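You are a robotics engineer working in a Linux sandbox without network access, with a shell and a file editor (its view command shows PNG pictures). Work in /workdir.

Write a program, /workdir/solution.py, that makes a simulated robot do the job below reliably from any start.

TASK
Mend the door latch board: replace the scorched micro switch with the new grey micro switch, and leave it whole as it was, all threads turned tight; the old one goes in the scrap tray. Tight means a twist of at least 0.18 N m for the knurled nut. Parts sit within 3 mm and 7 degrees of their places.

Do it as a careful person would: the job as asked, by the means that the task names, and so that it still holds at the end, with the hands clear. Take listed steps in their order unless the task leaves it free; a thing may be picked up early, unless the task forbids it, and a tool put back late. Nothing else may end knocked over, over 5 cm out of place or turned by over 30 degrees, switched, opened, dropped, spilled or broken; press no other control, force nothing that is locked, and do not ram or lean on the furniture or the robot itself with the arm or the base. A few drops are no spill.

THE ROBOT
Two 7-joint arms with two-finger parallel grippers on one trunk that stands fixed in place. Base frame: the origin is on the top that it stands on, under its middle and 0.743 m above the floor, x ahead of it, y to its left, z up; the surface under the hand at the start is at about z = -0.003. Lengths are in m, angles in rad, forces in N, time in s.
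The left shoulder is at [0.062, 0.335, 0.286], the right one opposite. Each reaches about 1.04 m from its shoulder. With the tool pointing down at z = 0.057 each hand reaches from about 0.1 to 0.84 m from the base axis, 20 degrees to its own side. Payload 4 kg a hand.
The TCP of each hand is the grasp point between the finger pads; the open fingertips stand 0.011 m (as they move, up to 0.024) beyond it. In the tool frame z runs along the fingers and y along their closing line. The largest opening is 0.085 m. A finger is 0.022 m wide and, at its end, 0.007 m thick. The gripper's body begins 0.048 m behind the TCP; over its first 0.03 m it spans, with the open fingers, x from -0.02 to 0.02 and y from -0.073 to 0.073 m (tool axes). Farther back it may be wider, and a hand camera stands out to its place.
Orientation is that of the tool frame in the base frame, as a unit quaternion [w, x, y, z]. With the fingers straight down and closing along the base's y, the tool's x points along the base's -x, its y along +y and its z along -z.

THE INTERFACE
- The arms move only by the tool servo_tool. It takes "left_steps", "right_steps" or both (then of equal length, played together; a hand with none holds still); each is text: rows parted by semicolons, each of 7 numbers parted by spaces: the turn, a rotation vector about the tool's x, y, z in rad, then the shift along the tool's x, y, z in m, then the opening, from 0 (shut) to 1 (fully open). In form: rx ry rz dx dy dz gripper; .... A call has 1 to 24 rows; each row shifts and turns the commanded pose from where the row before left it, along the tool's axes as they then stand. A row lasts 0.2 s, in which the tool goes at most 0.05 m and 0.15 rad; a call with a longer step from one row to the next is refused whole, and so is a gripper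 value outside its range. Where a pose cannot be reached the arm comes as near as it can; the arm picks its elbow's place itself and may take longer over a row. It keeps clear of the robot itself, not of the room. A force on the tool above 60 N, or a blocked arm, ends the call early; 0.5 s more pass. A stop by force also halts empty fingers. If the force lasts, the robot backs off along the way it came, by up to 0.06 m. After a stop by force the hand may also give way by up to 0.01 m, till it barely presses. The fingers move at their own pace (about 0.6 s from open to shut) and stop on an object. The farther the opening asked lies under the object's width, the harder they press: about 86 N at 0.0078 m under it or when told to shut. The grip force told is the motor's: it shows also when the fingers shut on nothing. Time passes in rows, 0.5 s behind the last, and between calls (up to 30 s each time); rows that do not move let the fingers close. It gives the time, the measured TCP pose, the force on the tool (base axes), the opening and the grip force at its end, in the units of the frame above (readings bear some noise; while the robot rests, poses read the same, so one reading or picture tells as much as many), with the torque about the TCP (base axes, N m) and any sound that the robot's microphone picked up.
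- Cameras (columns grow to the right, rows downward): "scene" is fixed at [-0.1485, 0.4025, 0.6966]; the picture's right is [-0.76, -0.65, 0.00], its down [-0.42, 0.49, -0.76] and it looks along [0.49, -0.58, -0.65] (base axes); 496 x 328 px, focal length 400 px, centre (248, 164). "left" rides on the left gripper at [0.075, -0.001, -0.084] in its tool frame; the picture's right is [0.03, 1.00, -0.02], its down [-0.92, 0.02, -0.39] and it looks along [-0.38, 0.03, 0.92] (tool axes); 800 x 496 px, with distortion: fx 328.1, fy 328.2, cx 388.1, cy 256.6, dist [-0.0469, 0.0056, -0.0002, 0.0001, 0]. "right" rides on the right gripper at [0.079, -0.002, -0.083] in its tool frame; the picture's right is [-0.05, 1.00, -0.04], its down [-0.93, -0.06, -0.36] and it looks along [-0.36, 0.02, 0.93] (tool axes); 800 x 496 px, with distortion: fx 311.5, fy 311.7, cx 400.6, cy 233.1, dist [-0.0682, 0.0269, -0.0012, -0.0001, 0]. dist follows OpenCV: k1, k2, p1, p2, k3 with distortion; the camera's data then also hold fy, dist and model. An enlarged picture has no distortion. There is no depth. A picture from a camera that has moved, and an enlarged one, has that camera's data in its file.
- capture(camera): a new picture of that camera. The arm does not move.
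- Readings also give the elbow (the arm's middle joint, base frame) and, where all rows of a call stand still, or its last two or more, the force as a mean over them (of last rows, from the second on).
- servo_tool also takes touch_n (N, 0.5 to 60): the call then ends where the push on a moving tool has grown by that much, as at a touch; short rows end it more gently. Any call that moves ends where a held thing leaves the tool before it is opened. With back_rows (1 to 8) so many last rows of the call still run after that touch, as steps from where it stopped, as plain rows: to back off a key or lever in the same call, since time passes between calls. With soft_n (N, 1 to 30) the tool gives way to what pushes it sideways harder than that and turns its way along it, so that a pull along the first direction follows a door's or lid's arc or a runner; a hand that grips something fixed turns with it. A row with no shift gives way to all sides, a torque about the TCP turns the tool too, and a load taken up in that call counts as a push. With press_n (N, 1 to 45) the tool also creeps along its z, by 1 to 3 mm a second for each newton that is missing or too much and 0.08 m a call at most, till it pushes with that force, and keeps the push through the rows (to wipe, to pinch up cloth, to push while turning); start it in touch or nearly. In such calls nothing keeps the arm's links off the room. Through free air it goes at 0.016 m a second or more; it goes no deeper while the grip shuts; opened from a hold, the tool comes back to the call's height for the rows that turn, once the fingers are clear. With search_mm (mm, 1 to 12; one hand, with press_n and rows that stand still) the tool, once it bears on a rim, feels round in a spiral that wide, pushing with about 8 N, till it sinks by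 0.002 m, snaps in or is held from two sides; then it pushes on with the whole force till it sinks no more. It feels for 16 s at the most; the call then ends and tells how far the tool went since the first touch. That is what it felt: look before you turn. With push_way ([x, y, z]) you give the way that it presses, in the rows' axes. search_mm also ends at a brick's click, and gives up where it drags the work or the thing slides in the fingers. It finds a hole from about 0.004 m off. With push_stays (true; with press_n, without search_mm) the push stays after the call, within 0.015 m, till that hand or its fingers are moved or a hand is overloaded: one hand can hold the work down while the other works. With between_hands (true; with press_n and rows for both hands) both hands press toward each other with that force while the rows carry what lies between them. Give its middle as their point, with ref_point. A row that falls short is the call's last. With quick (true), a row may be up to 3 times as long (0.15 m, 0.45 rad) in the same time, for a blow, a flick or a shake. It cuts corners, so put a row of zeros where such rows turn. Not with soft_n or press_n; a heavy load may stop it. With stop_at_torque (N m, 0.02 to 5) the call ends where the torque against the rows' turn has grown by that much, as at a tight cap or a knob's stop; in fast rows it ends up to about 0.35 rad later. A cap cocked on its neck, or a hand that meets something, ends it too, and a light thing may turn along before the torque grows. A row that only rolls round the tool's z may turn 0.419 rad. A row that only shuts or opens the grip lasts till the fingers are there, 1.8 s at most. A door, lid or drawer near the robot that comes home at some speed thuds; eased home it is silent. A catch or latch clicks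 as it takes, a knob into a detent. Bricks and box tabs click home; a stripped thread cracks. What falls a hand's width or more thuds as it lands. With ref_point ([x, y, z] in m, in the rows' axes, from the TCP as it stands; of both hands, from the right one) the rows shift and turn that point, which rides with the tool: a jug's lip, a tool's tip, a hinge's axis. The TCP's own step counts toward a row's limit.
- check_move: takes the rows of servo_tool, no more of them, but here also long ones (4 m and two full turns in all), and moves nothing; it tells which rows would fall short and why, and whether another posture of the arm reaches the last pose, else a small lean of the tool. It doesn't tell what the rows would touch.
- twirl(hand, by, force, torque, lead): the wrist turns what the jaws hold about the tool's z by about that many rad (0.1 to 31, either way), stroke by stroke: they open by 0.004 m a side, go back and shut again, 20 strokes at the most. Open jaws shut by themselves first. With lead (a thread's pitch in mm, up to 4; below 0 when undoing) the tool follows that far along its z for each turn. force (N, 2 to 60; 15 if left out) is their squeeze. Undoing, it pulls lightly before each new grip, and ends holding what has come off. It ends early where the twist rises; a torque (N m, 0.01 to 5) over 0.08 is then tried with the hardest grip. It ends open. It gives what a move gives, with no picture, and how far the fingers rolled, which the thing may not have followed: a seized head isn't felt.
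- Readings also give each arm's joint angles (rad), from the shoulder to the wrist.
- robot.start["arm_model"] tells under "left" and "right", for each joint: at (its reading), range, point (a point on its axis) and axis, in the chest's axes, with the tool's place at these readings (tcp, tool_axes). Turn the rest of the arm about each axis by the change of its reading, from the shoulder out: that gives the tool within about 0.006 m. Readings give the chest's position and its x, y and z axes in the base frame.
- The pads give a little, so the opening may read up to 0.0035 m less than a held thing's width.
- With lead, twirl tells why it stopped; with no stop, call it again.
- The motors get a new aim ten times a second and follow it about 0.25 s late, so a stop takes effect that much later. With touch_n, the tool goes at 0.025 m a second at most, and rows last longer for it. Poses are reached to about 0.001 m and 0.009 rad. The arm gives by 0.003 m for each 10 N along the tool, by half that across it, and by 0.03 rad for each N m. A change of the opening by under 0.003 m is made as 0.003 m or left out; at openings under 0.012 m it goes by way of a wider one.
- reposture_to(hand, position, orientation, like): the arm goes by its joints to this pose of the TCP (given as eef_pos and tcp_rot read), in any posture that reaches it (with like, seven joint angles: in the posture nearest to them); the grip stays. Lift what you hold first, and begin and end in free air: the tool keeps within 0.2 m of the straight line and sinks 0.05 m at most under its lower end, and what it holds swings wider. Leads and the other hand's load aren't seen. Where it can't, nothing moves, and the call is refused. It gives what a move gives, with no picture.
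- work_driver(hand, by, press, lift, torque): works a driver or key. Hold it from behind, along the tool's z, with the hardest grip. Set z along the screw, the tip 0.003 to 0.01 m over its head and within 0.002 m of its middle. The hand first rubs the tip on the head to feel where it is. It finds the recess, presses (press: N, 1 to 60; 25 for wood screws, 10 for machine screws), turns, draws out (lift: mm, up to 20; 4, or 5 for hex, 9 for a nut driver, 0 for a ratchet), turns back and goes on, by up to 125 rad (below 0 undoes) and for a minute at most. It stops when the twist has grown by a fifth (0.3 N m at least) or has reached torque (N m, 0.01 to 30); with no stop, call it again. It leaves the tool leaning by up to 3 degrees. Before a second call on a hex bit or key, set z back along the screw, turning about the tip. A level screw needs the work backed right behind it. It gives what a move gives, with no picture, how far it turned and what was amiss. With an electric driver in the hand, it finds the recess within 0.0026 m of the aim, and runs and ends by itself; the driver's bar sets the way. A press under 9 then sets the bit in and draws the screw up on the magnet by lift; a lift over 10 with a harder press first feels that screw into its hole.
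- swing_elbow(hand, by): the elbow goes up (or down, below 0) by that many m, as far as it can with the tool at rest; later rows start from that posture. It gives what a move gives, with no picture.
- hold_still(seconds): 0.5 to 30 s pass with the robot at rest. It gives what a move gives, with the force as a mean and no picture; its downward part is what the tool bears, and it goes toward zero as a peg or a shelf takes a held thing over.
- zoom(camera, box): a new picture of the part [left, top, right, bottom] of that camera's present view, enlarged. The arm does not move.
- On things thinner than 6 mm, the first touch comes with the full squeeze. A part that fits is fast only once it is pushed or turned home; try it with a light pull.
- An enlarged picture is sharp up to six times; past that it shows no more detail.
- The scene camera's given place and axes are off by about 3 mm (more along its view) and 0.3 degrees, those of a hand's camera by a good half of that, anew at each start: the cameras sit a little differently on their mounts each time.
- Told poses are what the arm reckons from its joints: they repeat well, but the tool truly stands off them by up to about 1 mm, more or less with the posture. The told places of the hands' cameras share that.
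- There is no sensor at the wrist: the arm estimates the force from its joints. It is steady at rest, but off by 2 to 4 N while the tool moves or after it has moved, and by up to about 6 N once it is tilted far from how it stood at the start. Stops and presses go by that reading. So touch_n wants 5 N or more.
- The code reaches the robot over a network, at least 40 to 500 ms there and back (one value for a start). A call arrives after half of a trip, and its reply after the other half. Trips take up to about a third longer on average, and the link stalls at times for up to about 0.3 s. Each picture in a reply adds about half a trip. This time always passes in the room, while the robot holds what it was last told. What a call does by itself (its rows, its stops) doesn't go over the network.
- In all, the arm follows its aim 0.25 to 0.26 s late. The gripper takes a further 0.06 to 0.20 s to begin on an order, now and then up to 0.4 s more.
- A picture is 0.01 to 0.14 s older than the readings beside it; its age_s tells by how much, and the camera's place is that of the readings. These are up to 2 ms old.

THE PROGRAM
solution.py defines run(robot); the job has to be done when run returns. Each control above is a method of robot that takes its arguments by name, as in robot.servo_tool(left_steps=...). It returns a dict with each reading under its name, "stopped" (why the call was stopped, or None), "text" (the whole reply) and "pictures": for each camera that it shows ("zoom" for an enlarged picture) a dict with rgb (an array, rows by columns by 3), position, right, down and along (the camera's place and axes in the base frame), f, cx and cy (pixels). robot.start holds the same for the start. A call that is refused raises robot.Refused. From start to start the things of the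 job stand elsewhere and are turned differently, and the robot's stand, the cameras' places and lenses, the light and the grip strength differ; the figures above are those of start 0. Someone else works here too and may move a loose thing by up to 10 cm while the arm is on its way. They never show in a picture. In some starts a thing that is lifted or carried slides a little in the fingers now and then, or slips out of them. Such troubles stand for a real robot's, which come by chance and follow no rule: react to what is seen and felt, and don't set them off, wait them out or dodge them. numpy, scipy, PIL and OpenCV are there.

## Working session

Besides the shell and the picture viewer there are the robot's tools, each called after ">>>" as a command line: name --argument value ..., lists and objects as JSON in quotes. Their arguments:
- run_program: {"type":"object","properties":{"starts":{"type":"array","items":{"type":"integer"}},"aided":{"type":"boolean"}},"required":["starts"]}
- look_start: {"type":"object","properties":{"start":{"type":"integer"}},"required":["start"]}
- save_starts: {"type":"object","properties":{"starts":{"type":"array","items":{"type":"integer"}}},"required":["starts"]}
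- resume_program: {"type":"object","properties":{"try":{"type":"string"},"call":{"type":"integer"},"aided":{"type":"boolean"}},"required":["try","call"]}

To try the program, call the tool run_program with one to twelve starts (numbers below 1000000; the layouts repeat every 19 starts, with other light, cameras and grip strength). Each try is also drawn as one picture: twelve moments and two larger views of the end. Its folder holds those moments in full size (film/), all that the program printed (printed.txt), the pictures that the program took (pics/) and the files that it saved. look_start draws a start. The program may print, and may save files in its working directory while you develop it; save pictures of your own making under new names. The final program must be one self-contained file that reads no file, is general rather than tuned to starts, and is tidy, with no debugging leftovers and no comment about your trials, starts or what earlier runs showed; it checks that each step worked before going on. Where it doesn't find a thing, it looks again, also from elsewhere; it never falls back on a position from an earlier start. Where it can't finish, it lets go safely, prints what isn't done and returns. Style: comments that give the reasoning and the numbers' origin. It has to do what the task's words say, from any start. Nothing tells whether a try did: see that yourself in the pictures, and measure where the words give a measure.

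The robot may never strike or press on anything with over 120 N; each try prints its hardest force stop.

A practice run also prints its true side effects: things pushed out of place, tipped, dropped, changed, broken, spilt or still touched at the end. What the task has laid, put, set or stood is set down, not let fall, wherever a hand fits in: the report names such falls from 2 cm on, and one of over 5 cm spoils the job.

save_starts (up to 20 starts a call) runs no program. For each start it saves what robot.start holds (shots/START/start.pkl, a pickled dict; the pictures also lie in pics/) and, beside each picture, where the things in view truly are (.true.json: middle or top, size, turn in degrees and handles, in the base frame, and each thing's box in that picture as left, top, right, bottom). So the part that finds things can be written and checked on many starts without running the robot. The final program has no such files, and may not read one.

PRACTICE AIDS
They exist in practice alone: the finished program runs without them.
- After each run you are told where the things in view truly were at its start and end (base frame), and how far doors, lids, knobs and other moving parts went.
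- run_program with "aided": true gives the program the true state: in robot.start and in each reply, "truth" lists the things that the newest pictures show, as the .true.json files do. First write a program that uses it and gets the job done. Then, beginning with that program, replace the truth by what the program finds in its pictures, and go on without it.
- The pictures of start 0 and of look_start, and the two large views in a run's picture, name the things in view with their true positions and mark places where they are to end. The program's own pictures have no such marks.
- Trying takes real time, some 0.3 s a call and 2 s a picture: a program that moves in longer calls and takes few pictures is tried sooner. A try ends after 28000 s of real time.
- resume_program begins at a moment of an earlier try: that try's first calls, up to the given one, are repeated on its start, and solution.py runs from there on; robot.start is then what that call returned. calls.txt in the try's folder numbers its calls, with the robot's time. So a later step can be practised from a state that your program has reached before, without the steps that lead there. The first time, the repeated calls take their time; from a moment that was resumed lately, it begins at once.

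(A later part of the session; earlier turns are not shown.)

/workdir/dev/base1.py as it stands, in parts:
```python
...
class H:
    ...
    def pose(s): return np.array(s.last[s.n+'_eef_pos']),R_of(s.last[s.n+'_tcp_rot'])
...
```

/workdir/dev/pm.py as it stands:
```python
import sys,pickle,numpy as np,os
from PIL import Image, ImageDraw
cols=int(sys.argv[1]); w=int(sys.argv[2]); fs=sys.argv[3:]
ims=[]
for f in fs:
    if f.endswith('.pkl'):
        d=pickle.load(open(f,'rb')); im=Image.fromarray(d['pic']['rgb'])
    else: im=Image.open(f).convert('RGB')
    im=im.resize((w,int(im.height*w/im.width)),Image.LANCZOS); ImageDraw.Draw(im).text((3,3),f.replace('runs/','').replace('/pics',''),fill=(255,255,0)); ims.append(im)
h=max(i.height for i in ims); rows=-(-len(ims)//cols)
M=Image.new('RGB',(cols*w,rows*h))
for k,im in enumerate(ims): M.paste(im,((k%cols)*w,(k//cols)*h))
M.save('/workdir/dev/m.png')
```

View /workdir/dev/m1.png

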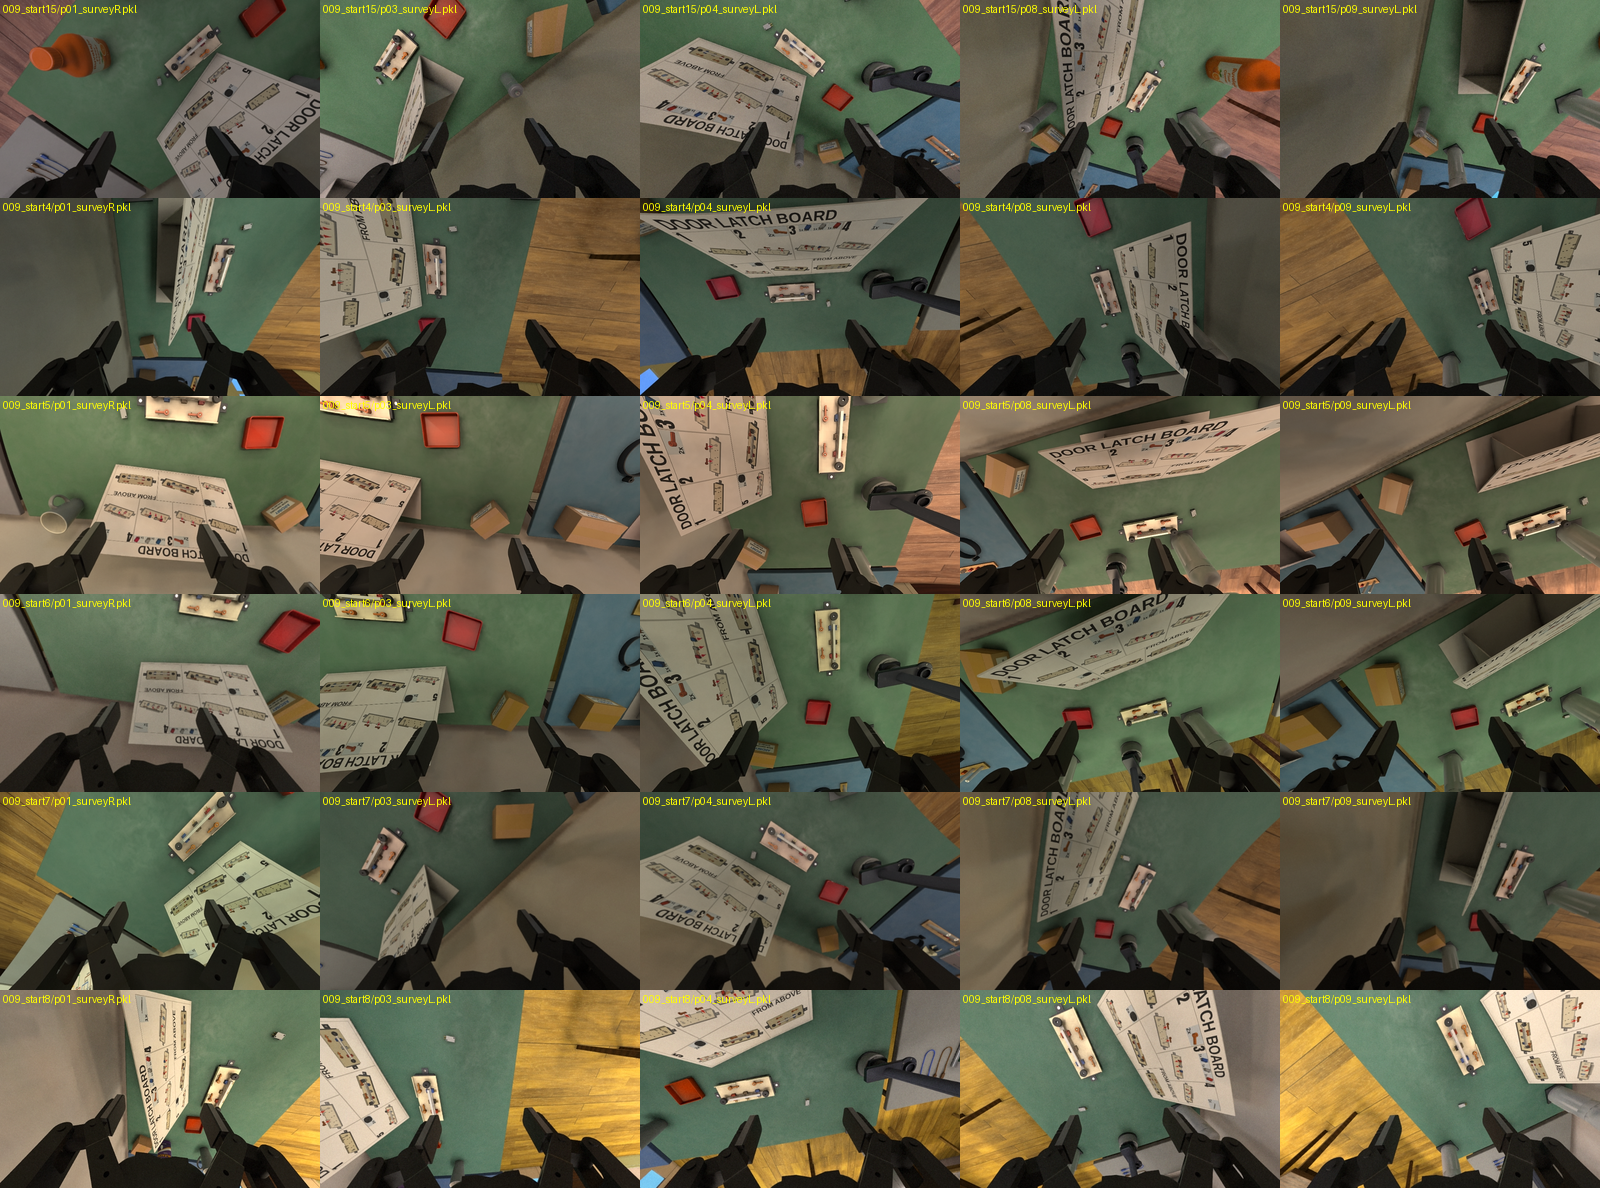

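View /workdir/dev/m.png

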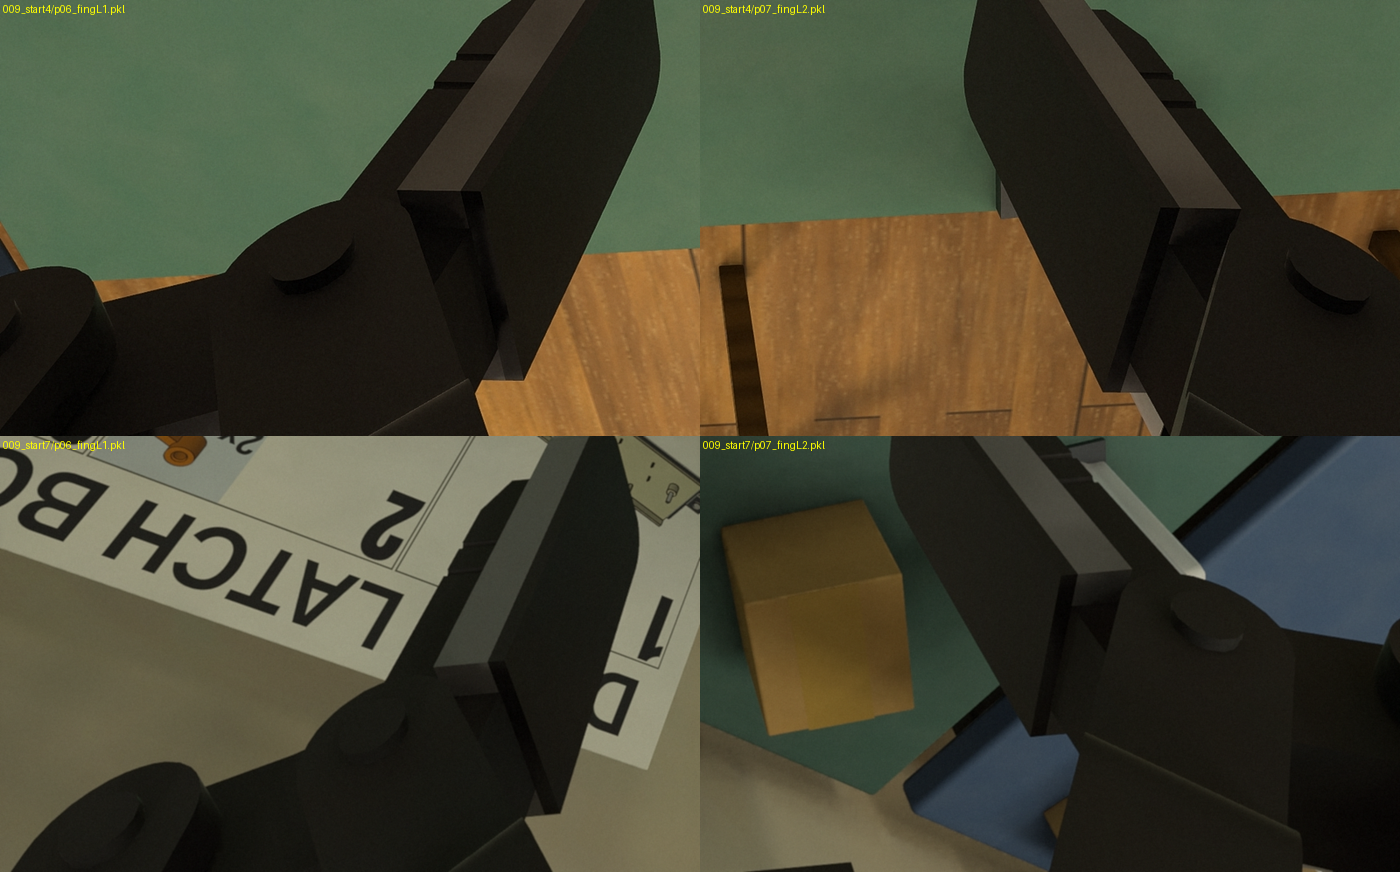

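```bash
cd /workdir
cat > dev/v0.py <<'E'
import numpy as np, cv2, pickle, glob
from scipy.spatial.transform import Rotation as Rot
np.set_printoptions(precision=4,suppress=True,linewidth=150)
class V:
    def __init__(s,f):
        d=pickle.load(open(f,'rb')); p=d['pic']; s.d=d; s.rgb=p['rgb']; s.c=np.array(p['position']); s.R=np.column_stack([p['right'],p['down'],p['along']])
        s.f=p['f'];s.fy=p.get('fy',p['f']);s.cx=p['cx'];s.cy=p['cy'];s.dist=p.get('dist'); s.tp,s.tR=d.get('pose',(None,None))
    def proj(s,P):
        q=(P-s.c)@s.R; x=q[...,0]/q[...,2]; y=q[...,1]/q[...,2]
        if s.dist is not None:
            k1,k2,p1,p2,k3=s.dist; r=x*x+y*y; g=1+r*(k1+r*(k2+r*k3)); x,y=x*g+2*p1*x*y+p2*(r+2*x*x),y*g+p1*(r+2*y*y)+2*p2*x*y
        return np.stack([s.f*x+s.cx-.5,s.fy*y+s.cy-.5],-1)
    def sample(s,P):
        u=s.proj(P).astype('f4'); return cv2.remap(s.rgb,u[...,0],u[...,1],cv2.INTER_LINEAR)
def plane(v,o,a,b,ra,rb,k,grid=5):
    A,B=np.meshgrid(np.arange(ra[0],ra[1],1/k),np.arange(rb[0],rb[1],1/k))
    im=v.sample(o+A[...,None]*a*1e-3+B[...,None]*b*1e-3).copy()
    ov=im.copy()
    for x in range(int(np.ceil(ra[0]/grid))*grid,ra[1],grid):
        cv2.line(ov,(int((x-ra[0])*k),0),(int((x-ra[0])*k),9999),(0,255,255),1)
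    for y in range(int(np.ceil(rb[0]/grid))*grid,rb[1],grid):
        cv2.line(ov,(0,int((y-rb[0])*k)),(9999,int((y-rb[0])*k)),(0,255,255),1)
    im=cv2.addWeighted(im,.8,ov,.2,0)
    for x in range(int(np.ceil(ra[0]/grid/2))*grid*2,ra[1],grid*2): cv2.putText(im,str(x),(int((x-ra[0])*k),10),0,0.35,(255,255,0))
    for y in range(int(np.ceil(rb[0]/grid/2))*grid*2,rb[1],grid*2): cv2.putText(im,str(y),(0,int((y-rb[0])*k)),0,0.35,(255,255,0))
    return im
E
cd dev; python3 - <<'E'
from v0 import *
rows=[]
for f in sorted(glob.glob('../runs/009*/p*fing[LR].pkl'))[:8]:
    v=V(f); print(f[8:],(v.c-v.tp)@v.tR,v.f,v.cx,v.cy,v.rgb.shape,v.d['w'])
    rows.append(np.vstack([plane(v,v.tp+v.tR[:,1]*sg*0.04255,v.tR[:,0],v.tR[:,2],(-17,17),(-33,17),6) for sg in(-1,1)]))
cv2.imwrite('m.png',(255*(np.hstack(rows)/255)**0.6).astype('u1')[...,::-1])
for s in range(39):
    d=pickle.load(open(f'../shots/{s}/start.pkl','rb'))
    for n in('left','right'):
        q=d[n+'_tcp_rot'];R=Rot.from_quat([*q[1:],q[0]]).as_matrix(); p=d['pictures'][n]; rows.append(np.r_[(p['position']-d[n+'_eef_pos'])@R,p['along']@R,p['f'],p['cx'],p['cy']])
a=np.array(rows[8:]); print(a.min(0),a.max(0))
E
```

```text
009_start15/p02_fingR.pkl [ 0.0765 -0.0046 -0.0853] 612.3 423.3 4.9 (499, 800, 3) 0.0851
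009_start15/p05_fingL.pkl [ 0.0797  0.0024 -0.0797] 527.6 438.8 -10.1 (499, 800, 3) 0.0851
009_start4/p02_fingR.pkl [ 0.0806  0.0054 -0.085 ] 505.1 391.8 11.1 (499, 800, 3) 0.0853
009_start4/p05_fingL.pkl [ 0.0732 -0.0036 -0.0838] 539.0 446.6 -12.9 (499, 800, 3) 0.0853
009_start5/p02_fingR.pkl [ 0.0777  0.002  -0.0817] 619.6 399.4 -1.9 (499, 800, 3) 0.0852
009_start5/p05_fingL.pkl [ 0.0836  0.0049 -0.0827] 608.3 399.4 9.3 (499, 800, 3) 0.0852
009_start6/p02_fingR.pkl [ 0.0797 -0.0021 -0.086 ] 562.2 384.9 6.1 (499, 800, 3) 0.0851
009_start6/p05_fingL.pkl [ 0.0811 -0.0032 -0.0829] 601.8 470.7 -37.8 (499, 800, 3) 0.0851
[  0.073   -0.0063  -0.087   -0.5073  -0.0693   0.8616 241.6    376.     233.1   ] [  0.0853   0.0061  -0.0795  -0.3478   0.0694   0.9364 357.4    424.     262.9   ]
```

View /workdir/dev/m.png

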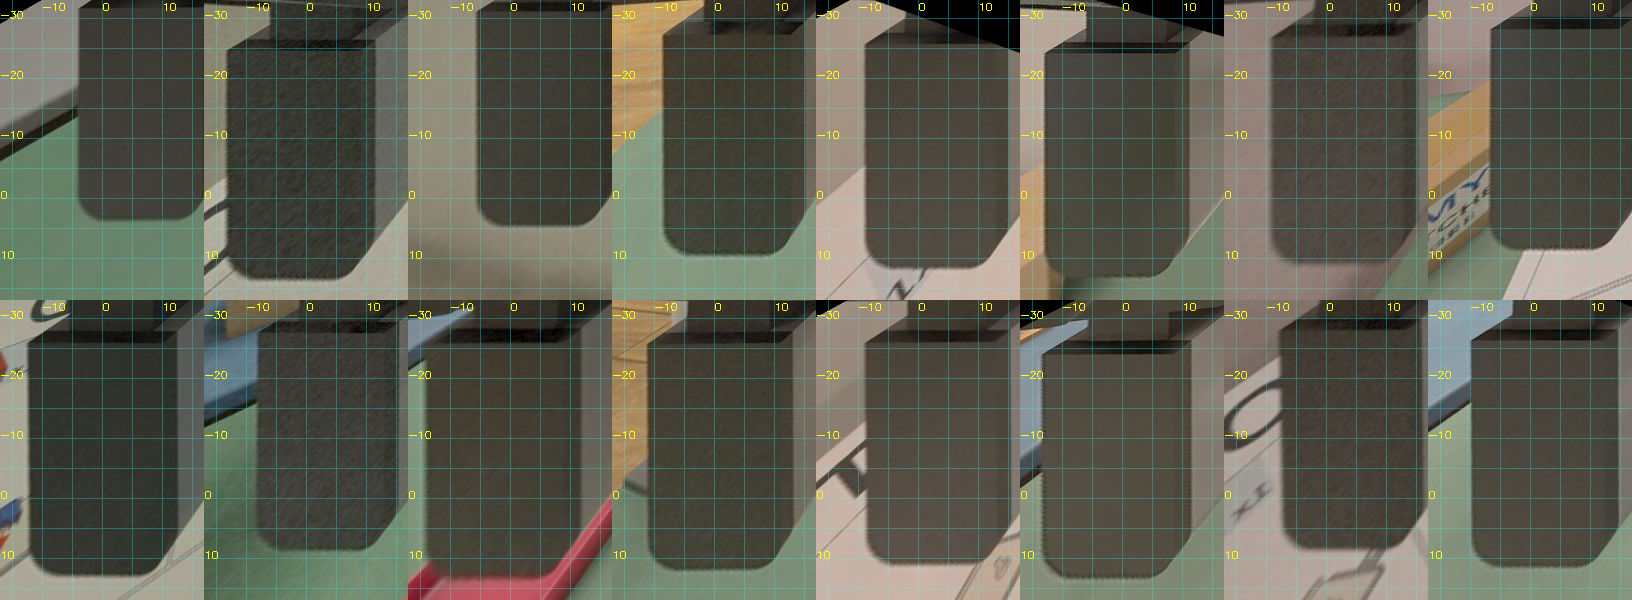

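```bash
mkdir -p /workdir/src; cd /workdir/src; cat > a_geom.py <<'E'
import itertools

import cv2
import numpy as np
from scipy import ndimage
from scipy.spatial.transform import Rotation

MM = 0.001
X, Y, Z = np.eye(3)


class Trouble(Exception):
    """A step did not work; the text says which."""


# ---------------------------------------------------------------- geometry

def turn(vector):
    return Rotation.from_rotvec(vector).as_matrix()


def turn_of(matrix):
    return Rotation.from_matrix(matrix).as_rotvec()


def wrap(angle):
    return (angle + np.pi) % (2 * np.pi) - np.pi


def norm(vectors):
    return np.linalg.norm(vectors, axis=-1)


def unit(vectors):
    return vectors / np.maximum(norm(vectors), 1e-12)[..., None]


def heading(vector):
    return float(np.arctan2(vector[1], vector[0]))


def pointing_down(yaw):
    """Tool axes with the fingers down and the camera's side (tool x) toward `yaw`."""
    return turn(yaw * Z) @ np.diag([1.0, -1.0, -1.0])


class Pose:
    """A place p and axes R; `a * b` chains poses and `a(points)` maps points."""

    def __init__(self, p=(0, 0, 0), R=np.eye(3)):
        self.p, self.R = np.array(p, float), np.array(R, float)

    def __call__(self, points):
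        return np.asarray(points) @ self.R.T + self.p

    def __mul__(self, other):
        return Pose(self(other.p), self.R @ other.R)

    def inverse(self):
        return Pose(-self.R.T @ self.p, self.R.T)

    def moved(self, shift):
        return Pose(self.p + shift, self.R)

    def turned(self, vector, about=None):
        """Turned by a rotation vector (base axes) about a point, its own place if none."""
        about = self.p if about is None else about
        return Pose(about + turn(vector) @ (self.p - about), turn(vector) @ self.R)

    def toward(self, other, share):
        return Pose(self.p + share * (other.p - self.p),
                    self.R @ turn(share * turn_of(self.R.T @ other.R)))

    def apart(self, other):
        """Distance and angle to another pose."""
        return float(norm(other.p - self.p)), float(norm(turn_of(self.R.T @ other.R)))

    @property
    def yaw(self):
        return heading(self.R[:, 0])

E
cat > b_shape.py <<'E'

# ------------------------------------------------------- outlines of parts

class Shape:
    """A part's edges as samples, and the boxes that it fills (they hide edges).

    A sample holds a point, the edge's direction and the normals of the two faces that meet
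    there; the edge can be seen when one of them faces the camera. Sizes are given in mm.
    """

    def __init__(self, scale=1.0):
        self.unit = scale * MM
        self.samples = np.zeros((0, 4, 3))
        self.boxes = []

    def add(self, points, along, first, second):
        rows = np.broadcast_arrays(np.array(points, float) * self.unit, along, first, second)
        self.samples = np.concatenate([self.samples, np.stack(rows, axis=1)])
        return self

    def line(self, a, b, first, second, spacing):
        a, b = np.array(a, float), np.array(b, float)
        count = max(3, int(norm(b - a) / spacing))
        shares = np.linspace(0, 1, count + 2)[1:-1, None]      # corners are rounded: skip them
        return self.add(a + shares * (b - a), unit(b - a), first, second)

    def circle(self, centre, radius, face, count=16, hole=False):
        angles = np.arange(count) * 2 * np.pi / count
        out = np.stack([np.cos(angles), np.sin(angles), 0 * angles], axis=1)
        return self.add(centre + radius * out, np.cross(Z, out), face, face if hole else out)

    def solid(self, low, high):
        self.boxes.append((np.array(low) * self.unit, np.array(high) * self.unit))
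        return self

    def box(self, low, high, spacing, top_only=False):
        corners, axes = np.array([low, high], float), np.eye(3)
        for along, i, j in itertools.product(range(3), (0, 1), (0, 1)):
            u, v = (along + 1) % 3, (along + 2) % 3
            ends = corners.copy()
            ends[:, u], ends[:, v] = corners[i, u], corners[j, v]
            if not top_only or ends[0, 2] == high[2]:
                self.line(*ends, (2 * i - 1) * axes[u], (2 * j - 1) * axes[v], spacing)
        return self.solid(low, high)

    def hides(self, pose, points, eye, margin):
        """Which points lie behind this shape's boxes, grown by `margin`, as seen from `eye`."""
        eye, points = pose.inverse()(eye), pose.inverse()(points)
        rays = points - eye
        rays[np.abs(rays) < 1e-9] = 1e-9
        hidden = np.zeros(points.shape[:-1], bool)
        for low, high in self.boxes:
            a, b = (low - margin - eye) / rays, (high + margin - eye) / rays
            enter, leave = np.minimum(a, b).max(-1), np.maximum(a, b).min(-1)
            hidden |= (enter < leave) & (enter < 1) & (leave > 0)
        return hidden

E
cd ../dev; cat > eng.py <<'E'
exec(open('/workdir/src/a_geom.py').read()); exec(open('/workdir/src/b_shape.py').read())
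from v0 import *
def edges(v,u,n,reach):
    if not hasattr(v,'sm'): v.sm=cv2.GaussianBlur(v.rgb.astype('f4'),(0,0),0.9)
    t=np.stack([-n[:,1],n[:,0]],1); d=np.arange(-reach-1.5,reach+1.6,0.5)
    g=u[:,None,None]+d[None,:,None,None]*n[:,None,None]+np.arange(-2,3)[None,None,:,None]*t[:,None,None]
    g=g.astype('f4').reshape(len(u),-1,2)
    pr=cv2.remap(v.sm,g[...,0],g[...,1],cv2.INTER_LINEAR,borderMode=cv2.BORDER_REPLICATE).reshape(len(u),len(d),5,3).mean(2)
    s=norm(pr[:,2:]-pr[:,:-2]); d=d[1:-1]
    pk=(s[:,1:-1]>=s[:,2:])&(s[:,1:-1]>s[:,:-2]); sc=np.where(pk,np.minimum(s[:,1:-1],12)*np.exp(-(d[1:-1]/reach)**2),0)
    k=sc.argmax(1)+1; i=np.arange(len(u)); a,b,c=s[i,k-1],s[i,k],s[i,k+1]
    return d[k]+0.25*(a-c)/np.minimum(a-2*b+c,-1e-6)*(sc.max(1)>0),np.where(sc.max(1)>0,b,0)
def bundle(views,model,x0,sig,reaches,mask=None):
    """model(x,k)-> samples (N,4,3) in world of view k"""
    x=np.array(x0,float); sig=np.array(sig,float)
    for reach in reaches:
        Js=[];rs=[];ws=[];dbg=[]
        for k,v in enumerate(views):
            S=model(x,k); e=unit(v.c-S[:,0]); u=v.proj(S[:,0]); t=unit(v.proj(S[:,0]+1e-4*S[:,1])-u); n=np.stack([t[:,1],-t[:,0]],1)
            ok=(np.maximum((S[:,2]*e).sum(1),(S[:,3]*e).sum(1))>0)&(u>4).all(1)&(u<np.array(v.rgb.shape[1::-1])-5).all(1)
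            if mask: ok&=mask(x,k,S)
            off,st=edges(v,u[ok],n[ok],reach)
            J=np.stack([((v.proj(model(x+1e-3*sig*(np.arange(len(x))==j),k)[:,0])-u)*n).sum(1)[ok]/1e-3 for j in range(len(x))],1)
            Js.append(J);rs.append(off);ws.append(np.clip((st-2)/6,0,1));dbg.append((u[ok],n[ok],off,st))
        J=np.vstack(Js);r=np.concatenate(rs);w0=np.concatenate(ws);dx=np.zeros(len(x))
        for it in range(12):
            c=max(0.5,reach*0.7**it); w=w0/(1+((r-J@dx)/c)**2)**2
            H=J.T@(J*w[:,None])+np.eye(len(x)); dx=np.linalg.solve(H,J.T@(w*r)-(x-x0)/sig)
        x=x+dx*sig
    return x,np.sqrt(np.diag(np.linalg.inv(H)))*sig,dbg
def draw(v,db):
    im=(255*(v.rgb/255)**0.7).astype('u1')
    for u,n,o,s in zip(*db): cv2.circle(im,tuple(np.round(u*8).astype(int)),10,(0,255,0) if abs(o)<1 and s>3 else (255,0,255),-1,cv2.LINE_AA,3)
    return im
E
cat > fing.py <<'E'
from eng import *
def pad(d,w):
    t,L,r,ht=d
    sh=Shape()
    for sg in(-1,1):
        yi,yo=sg*w/2,sg*(w/2+t); top=11-L
        sh.line((-11,yi,top),(-11,yi,11-r),-Z,X,1.5)
        sh.line((11,yo,top),(11,yo,11-r),-Z,X,1.5)
        sh.line((-11+r,yi,11),(11-r,yi,11),-Z,X,1)
        a=np.linspace(0.2,1.4,5)
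        sh.add(np.stack([-11+r-r*np.cos(a),yi+0*a,11-r+r*np.sin(a)],1),np.stack([np.sin(a),0*a,np.cos(a)],1),-Z,X)
        a=0.645
        sh.line((11-r+r*np.cos(a),yi,11-r+r*np.sin(a)+ht),(11-r+r*np.cos(a),yo,11-r+r*np.sin(a)+ht),-Z,X,0.7)
        sh.line((11,yi,top),(11,yo,top),-Z,X,1)
        sh.line((-11,yi,top),(-11,yi+sg*4,top),-Z,X,0.7)
    return sh.samples
if __name__=='__main__':
    fs=sorted(glob.glob('../runs/009*/p*fing[LR].pkl'))+['../runs/008_start3/p12_barpark.pkl','../runs/005_start3/p05_board.pkl','../runs/005_start3/p03_board.pkl']
    vs=[V(f) for f in fs]
    d0=np.array([7.3,37.5,5,0]); N0=len(pad(d0,85.1))
    base=pad(d0,85.1); dd=[(pad(d0+1e-4*np.eye(4)[j],85.1)-base)/1e-4 for j in range(4)] if all(len(pad(d0+1e-4*np.eye(4)[j],85.1))==N0 for j in range(4)) else None
    if dd is None:
        d0=np.array([7.3,37.5,4.9,0]); base=pad(d0,85.1); dd=[(pad(d0+1e-4*np.eye(4)[j],85.1)-base)/1e-4 for j in range(4)]
    def world(S,T): return np.stack([T(S[:,0]),S[:,1]@T.R.T,S[:,2]@T.R.T,S[:,3]@T.R.T],1)
    xs=[]
    for v in vs:
        T=Pose(v.tp,v.tR); S=world(base,T); u=v.proj(S[:,0]); t=unit(v.proj(S[:,0]+1e-4*S[:,1])-u); n=np.stack([t[:,1],-t[:,0]],1)
        g=cv2.GaussianBlur(v.rgb.astype('f4'),(0,0),2); gy,gx=np.gradient(g,axis=(0,1))
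        C=np.array(list(itertools.product(np.arange(-6,6.1,0.75),repeat=3)))*MM
        U=np.clip(np.round(v.proj(S[None,:,0]+(C@T.R.T)[:,None])).astype(int),0,[799,498])
        sc=np.minimum(norm(gx[U[...,1],U[...,0]]*n[:,:1]+gy[U[...,1],U[...,0]]*n[:,1:]),8).mean(1)
        xs+=[*C[sc.argmax()],0,0,0]
    def model(x,k):
        c=x[4+6*k:10+6*k]
        return world(base+sum(a*b for a,b in zip(dd,x[:4]-d0)),Pose(vs[k].tp,vs[k].tR)*Pose(c[:3],turn(c[3:])))
    x,sd,db=bundle(vs,model,[*d0,*xs],[1,1,1,1]+[.003,.003,.003,.004,.004,.004]*len(vs),[6,4,3,2,2])
    print(x[:4],sd[:4]); print(np.c_[x[4:].reshape(-1,6)*1e3,sd[4:].reshape(-1,6)*1e3].round(2)); print([round(np.mean((abs(d[2])<1)&(d[3]>3)),2) for d in db])
    cv2.imwrite('m.png',np.vstack([np.hstack([draw(vs[k],db[k])[40:330] for k in kk]) for kk in((0,1),(2,3))])[...,::-1])
E
python3 fing.py
```

```text
[ 6.4933 37.4027  4.9624 -0.2465] [0.0156 0.0339 0.1819 0.1287]
[[ 2.53 -2.18 -2.37 -2.52  2.61 -3.84  0.04  0.04  0.05  1.31  1.65  1.47]
 [ 0.1   1.19  0.28  1.24 -2.2   0.03  0.04  0.04  0.05  1.34  1.82  1.71]
 [ 1.73 -1.92 -2.7   0.41  0.35  1.57  0.05  0.04  0.06  1.48  2.02  1.79]
 [ 1.02 -0.58 -0.26 -0.87  2.07  1.83  0.04  0.04  0.06  1.54  1.94  1.75]
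 [ 2.11  0.09  0.51 -1.65  2.18  1.32  0.04  0.04  0.05  1.31  2.48  1.56]
 [-2.21 -0.05  2.25 -0.22  1.26  1.27  0.05  0.04  0.05  1.34  2.    1.83]
 [ 2.6   0.4  -1.29 -3.73  5.93 -0.64  0.05  0.04  0.06  1.53  2.1   1.84]
 [ 2.6  -0.74 -0.85 -2.25  1.41 -0.59  0.04  0.04  0.05  1.28  1.78  1.57]
 [ 0.74  1.5   4.38 -4.47  2.5  -1.46  0.04  0.04  0.06  1.5   1.9   1.64]
 [ 1.48  0.07  1.71  1.08 -0.95 -0.71  0.05  0.04  0.06  1.55  2.01  1.75]
 [ 3.29 -0.31  0.33  3.38  0.85 -1.12  0.04  0.04  0.05  1.4   1.82  1.62]
 [-1.33 -0.61  1.66  0.59  0.86 -1.27  0.04  0.04  0.06  1.44  1.88  1.68]
 [ 3.11 -2.35 -2.64  0.53  1.87 -1.68  0.05  0.05  0.07  1.63  2.49  2.15]
 [ 2.89 -2.28 -2.38 -0.12 -2.42  1.56  0.05  0.05  0.07  1.61  2.37  2.09]
 [ 2.77 -2.14 -2.64 -1.74 -0.11  0.97  0.05  0.04  0.06  1.53  2.06  1.81]]
[np.float64(1.0), np.float64(1.0), np.float64(0.97), np.float64(0.94), np.float64(0.97), np.float64(0.94), np.float64(0.93), np.float64(1.0), np.float64(0.98), np.float64(0.93), np.float64(1.0), np.float64(1.0), np.float64(0.9), np.float64(0.93), np.float64(1.0)]
```

View /workdir/dev/m.png

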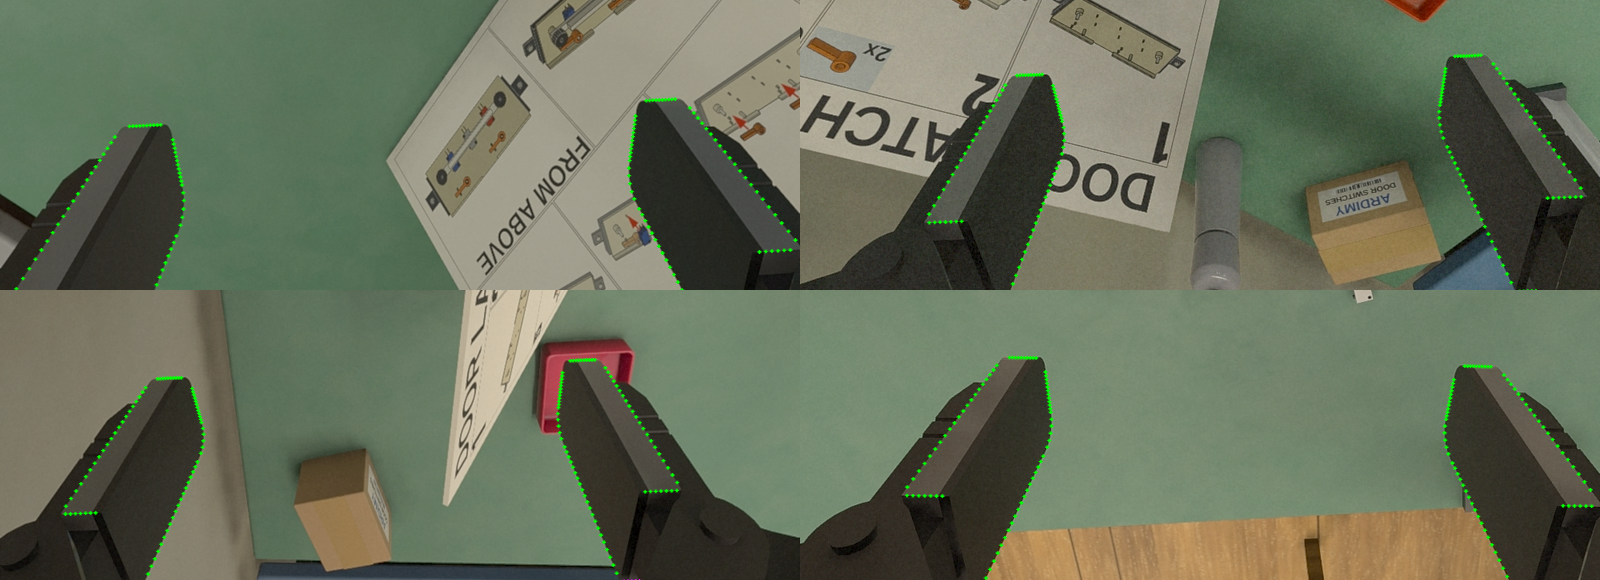

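```bash
cd /workdir/dev
python3 - <<'E'
from eng import *
ims=[]
T=Pose([0.265,-0.1675,-0.0077],turn(np.radians(-84)*Z)); s=1.055
for f,z in (('005_start3/p01_board',15.6),('008_start3/p13_open',26),('005_start3/p01_board',42)):
    v=V(f'../runs/{f}.pkl'); v.c=v.c-v.tR@np.array([2.9,-2.25,-2.55])*MM
    ims.append(plane(v,T([0,0,z*s*MM]),T.R[:,0]*s,-T.R[:,1]*s,(-125,125),(-65,35) if z<20 else (-25,25),6))
cv2.imwrite('m.png',(255*(np.vstack(ims)/255)**0.8).astype('u1')[...,::-1])
E
```

```text
(no output)
```

View /workdir/dev/m.png

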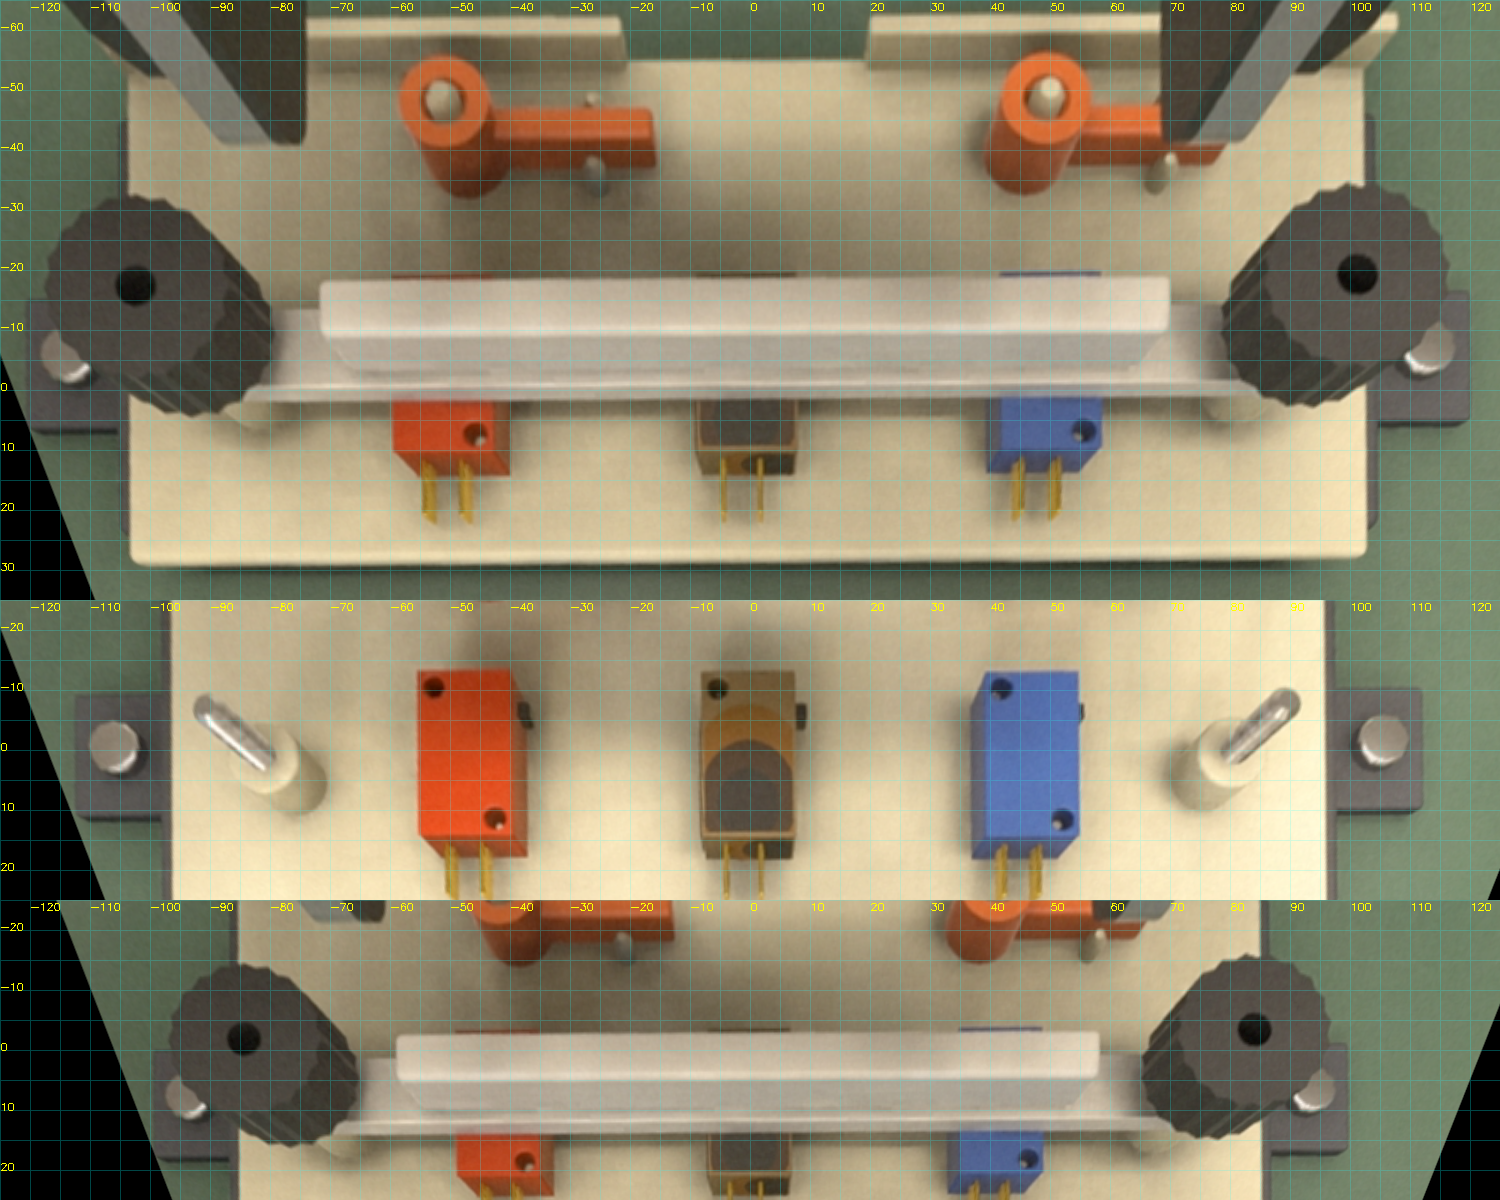

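```bash
cd /workdir/dev; cat > dims.py <<'E'
from eng import *
Shape.line=lambda self,a,b,f,s,sp: self.add(np.array(a,float)+np.linspace(0,1,sp+2)[1:-1,None]*(np.array(b,float)-a),unit(np.array(b,float)-a),f,s)
D=dict(pl=103,py0=-28.5,py1=55,pz=15.6,wx=20,wy0=53,wz=24,sw=7.9,sl=13.7,sp=47.3,sy=0,sx=0,sz=26,hx=5.2,hy=11,hr=1.7,bl=90,bw=6,bz=31,rl=58.5,rw=3.9,rz=42,by=0,nr=11.9,nh=2.7,nx=81,nz0=47,nz1=48.3,nH=16,tz=42.5,tr=1.4,br=5.5,pinz=22,pinx=5.2,piny=11,pinsx=0,pinsy=0,bh=3.3)
keys=list(D); s=1.056
files=[f'005_start3/p0{i}_board{"c" if i%2==0 else ""}' for i in range(1,7)]+[f'008_start3/p{i}_open' for i in(13,14,15)]+[f'008_start3/p{i:02d}_stud' for i in(7,8,9,10)]+['008_start3/p16_old']+[f'008_start3/p{i}_pins' for i in(18,19,20)]
vs=[V(f'../runs/{f}.pkl') for f in files]; nD=len(D)
from functools import lru_cache
@lru_cache(500)
def shape(t,kind):
    d=type('d',(),dict(zip(keys,t))); sh=Shape(s)
    sh.line((-d.pl,d.py0,d.pz),(d.pl,d.py0,d.pz),Z,Z,40).line((-d.wx,d.py1,d.pz),(d.wx,d.py1,d.pz),Z,Z,10)
    for g in(-1,1):
        sh.line((g*d.pl,d.py0,d.pz),(g*d.pl,d.wy0,d.pz),Z,Z,20)
        sh.box((min(g*d.wx,g*d.pl),d.wy0,d.pz),(max(g*d.wx,g*d.pl),d.py1,d.wz),10,True)
    for k in(-1,0,1):
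        if k==0 and kind=='pins':
            for g in(-1,1): sh.circle(np.array([d.pinsx+g*d.pinx,d.pinsy-g*d.piny,d.pinz]),0.6,Z,8,True)
            continue
        c=k*d.sp+d.sx
        sh.box((c-d.sw,d.sy-d.sl,d.pz),(c+d.sw,d.sy+d.sl,d.sz),10)
        for g in(-1,1): sh.circle(np.array([c+g*d.hx,d.sy-g*d.hy,d.sz]),d.hr,Z,10,True)
    if 'board' in kind:
        sh.box((-d.bl,d.by-d.bw,d.sz),(d.bl,d.by+d.bw,d.bz),20).box((-d.rl,d.by-d.rw,d.bz),(d.rl,d.by+d.rw,d.rz),20,True)
        for g,z in((-1,d.nz0),(1,d.nz1)):
            sh.circle(np.array([g*d.nx,0,z]),d.nr,Z,47).circle(np.array([g*d.nx,0,z]),d.nh,Z,16,True).circle(np.array([g*d.nx,0,z-d.nH]),d.nr,-Z,47).solid((g*d.nx-8,-8,z-16),(g*d.nx+8,8,z))
    else:
        for g in(-1,1):
            sh.circle(np.array([g*d.nx,0,d.tz]),d.tr,Z,12,True)
            if kind=='open': sh.circle(np.array([g*d.nx,0,d.sz]),d.br,Z,16)
        if kind=='stud': sh.solid((-91,-7,26),(91,7,31)).solid((-59,-5,26),(59,5,42))
    return sh
def world(S,T): return np.stack([T(S[:,0]),S[:,1]@T.R.T,S[:,2]@T.R.T,S[:,3]@T.R.T],1)
def pose(x,k):
    b=x[nD:nD+4]; c=x[nD+4:nD+10]; T=Pose(vs[k].tp,vs[k].tR)
    return T*Pose(c[:3],turn(c[3:]))*T.inverse()*Pose(b[:3]+x[nD+10+3*k:nD+13+3*k],turn(b[3]*Z))
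model=lambda x,k: world(shape(tuple(x[:nD]),files[k].split('_')[-1]).samples,pose(x,k))
def mask(x,k,S):
    v=vs[k]; w=v.d['w']*500; F=Shape()
    F.solid((-12,w-1,-80),(12,w+30,25)).solid((-12,-w-30,-80),(12,-w+1,25))
    return ~shape(tuple(x[:nD]),files[k].split('_')[-1]).hides(pose(x,k),S[:,0],v.c,-0.0002)&~F.hides(Pose(v.tp,v.tR),S[:,0],v.c,0.002)
x0=np.array([*D.values(),0.2648,-0.1660,-0.0077,np.radians(-83.7),.0029,-.00225,-.00255,0,0,0]+[0]*3*len(vs))
sig=np.array([0.5]*nD+[.002,.002,.002,.02,.002,.002,.00002,.003,.003,.003]+[.00015]*3*len(vs))
sig[keys.index('pz')]=0.01;sig[keys.index('bl')]=0.01
for k in('wz','tz','pinz'): sig[keys.index(k)]=1.5
x,sd,db=bundle(vs,model,x0,sig,[8,6,6,4,4,3,2],mask)
print(' '.join('%s=%.2f(%.2f)'%t for t in zip(keys,x,sd))); print(x[nD:nD+10]*1e3,sd[nD:nD+10]*1e3); print((x[nD+10:].reshape(-1,3).T*1e3).round(2))
print([float(round(np.mean((abs(d[2])<1)&(d[3]>3)),2)) for d in db])
cv2.imwrite('m.png',np.vstack([np.hstack([draw(vs[k],db[k]) for k in kk]) for kk in((2,4),(11,14))])[...,::-1])
E
time python3 dims.py
```

```text
pl=103.70(0.09) py0=-27.67(0.05) py1=56.09(0.07) pz=15.60(0.01) wx=19.98(0.04) wy0=53.53(0.07) wz=23.84(0.08) sw=7.78(0.01) sl=13.80(0.02) sp=47.52(0.05) sy=-0.05(0.03) sx=0.03(0.03) sz=26.30(0.06) hx=5.03(0.03) hy=11.12(0.03) hr=1.88(0.02) bl=90.00(0.01) bw=5.77(0.03) bz=31.78(0.11) rl=59.05(0.08) rw=3.95(0.02) rz=41.42(0.08) by=0.01(0.04) nr=11.98(0.04) nh=2.60(0.05) nx=81.15(0.07) nz0=47.10(0.10) nz1=48.15(0.11) nH=15.86(0.29) tz=43.50(0.08) tr=0.17(0.02) br=5.78(0.06) pinz=22.57(0.12) pinx=5.49(0.06) piny=10.89(0.06) pinsx=-0.91(0.10) pinsy=0.07(0.08) bh=3.30(0.50)
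[  264.6875  -167.112     -8.7166 -1460.7657     2.7213    -2.0802    -2.5499    -0.0593    -0.3722    -0.1975] [0.0532 0.0466 0.1505 0.9536 0.0954 0.0491 0.02   0.3951 0.5994 0.9722]
[[ 0.01 -0.1  -0.01  0.14 -0.   -0.01 -0.11 -0.01 -0.01 -0.05  0.   -0.02 -0.01  0.04  0.    0.01  0.11]
 [-0.07  0.17  0.1   0.05  0.02  0.   -0.17  0.1  -0.13  0.06 -0.01 -0.03 -0.14  0.21 -0.24 -0.03  0.09]
 [-0.11 -0.01  0.05  0.   -0.09 -0.02 -0.04  0.08  0.11  0.05 -0.01 -0.04  0.04  0.04  0.07 -0.02 -0.11]]
[0.75, 0.7, 0.85, 0.8, 0.81, 0.66, 0.68, 0.74, 0.77, 0.9, 0.9, 0.64, 0.61, 0.57, 0.57, 0.44, 0.56]
real	0m5.844s
user	0m6.683s
sys	0m0.152s
```

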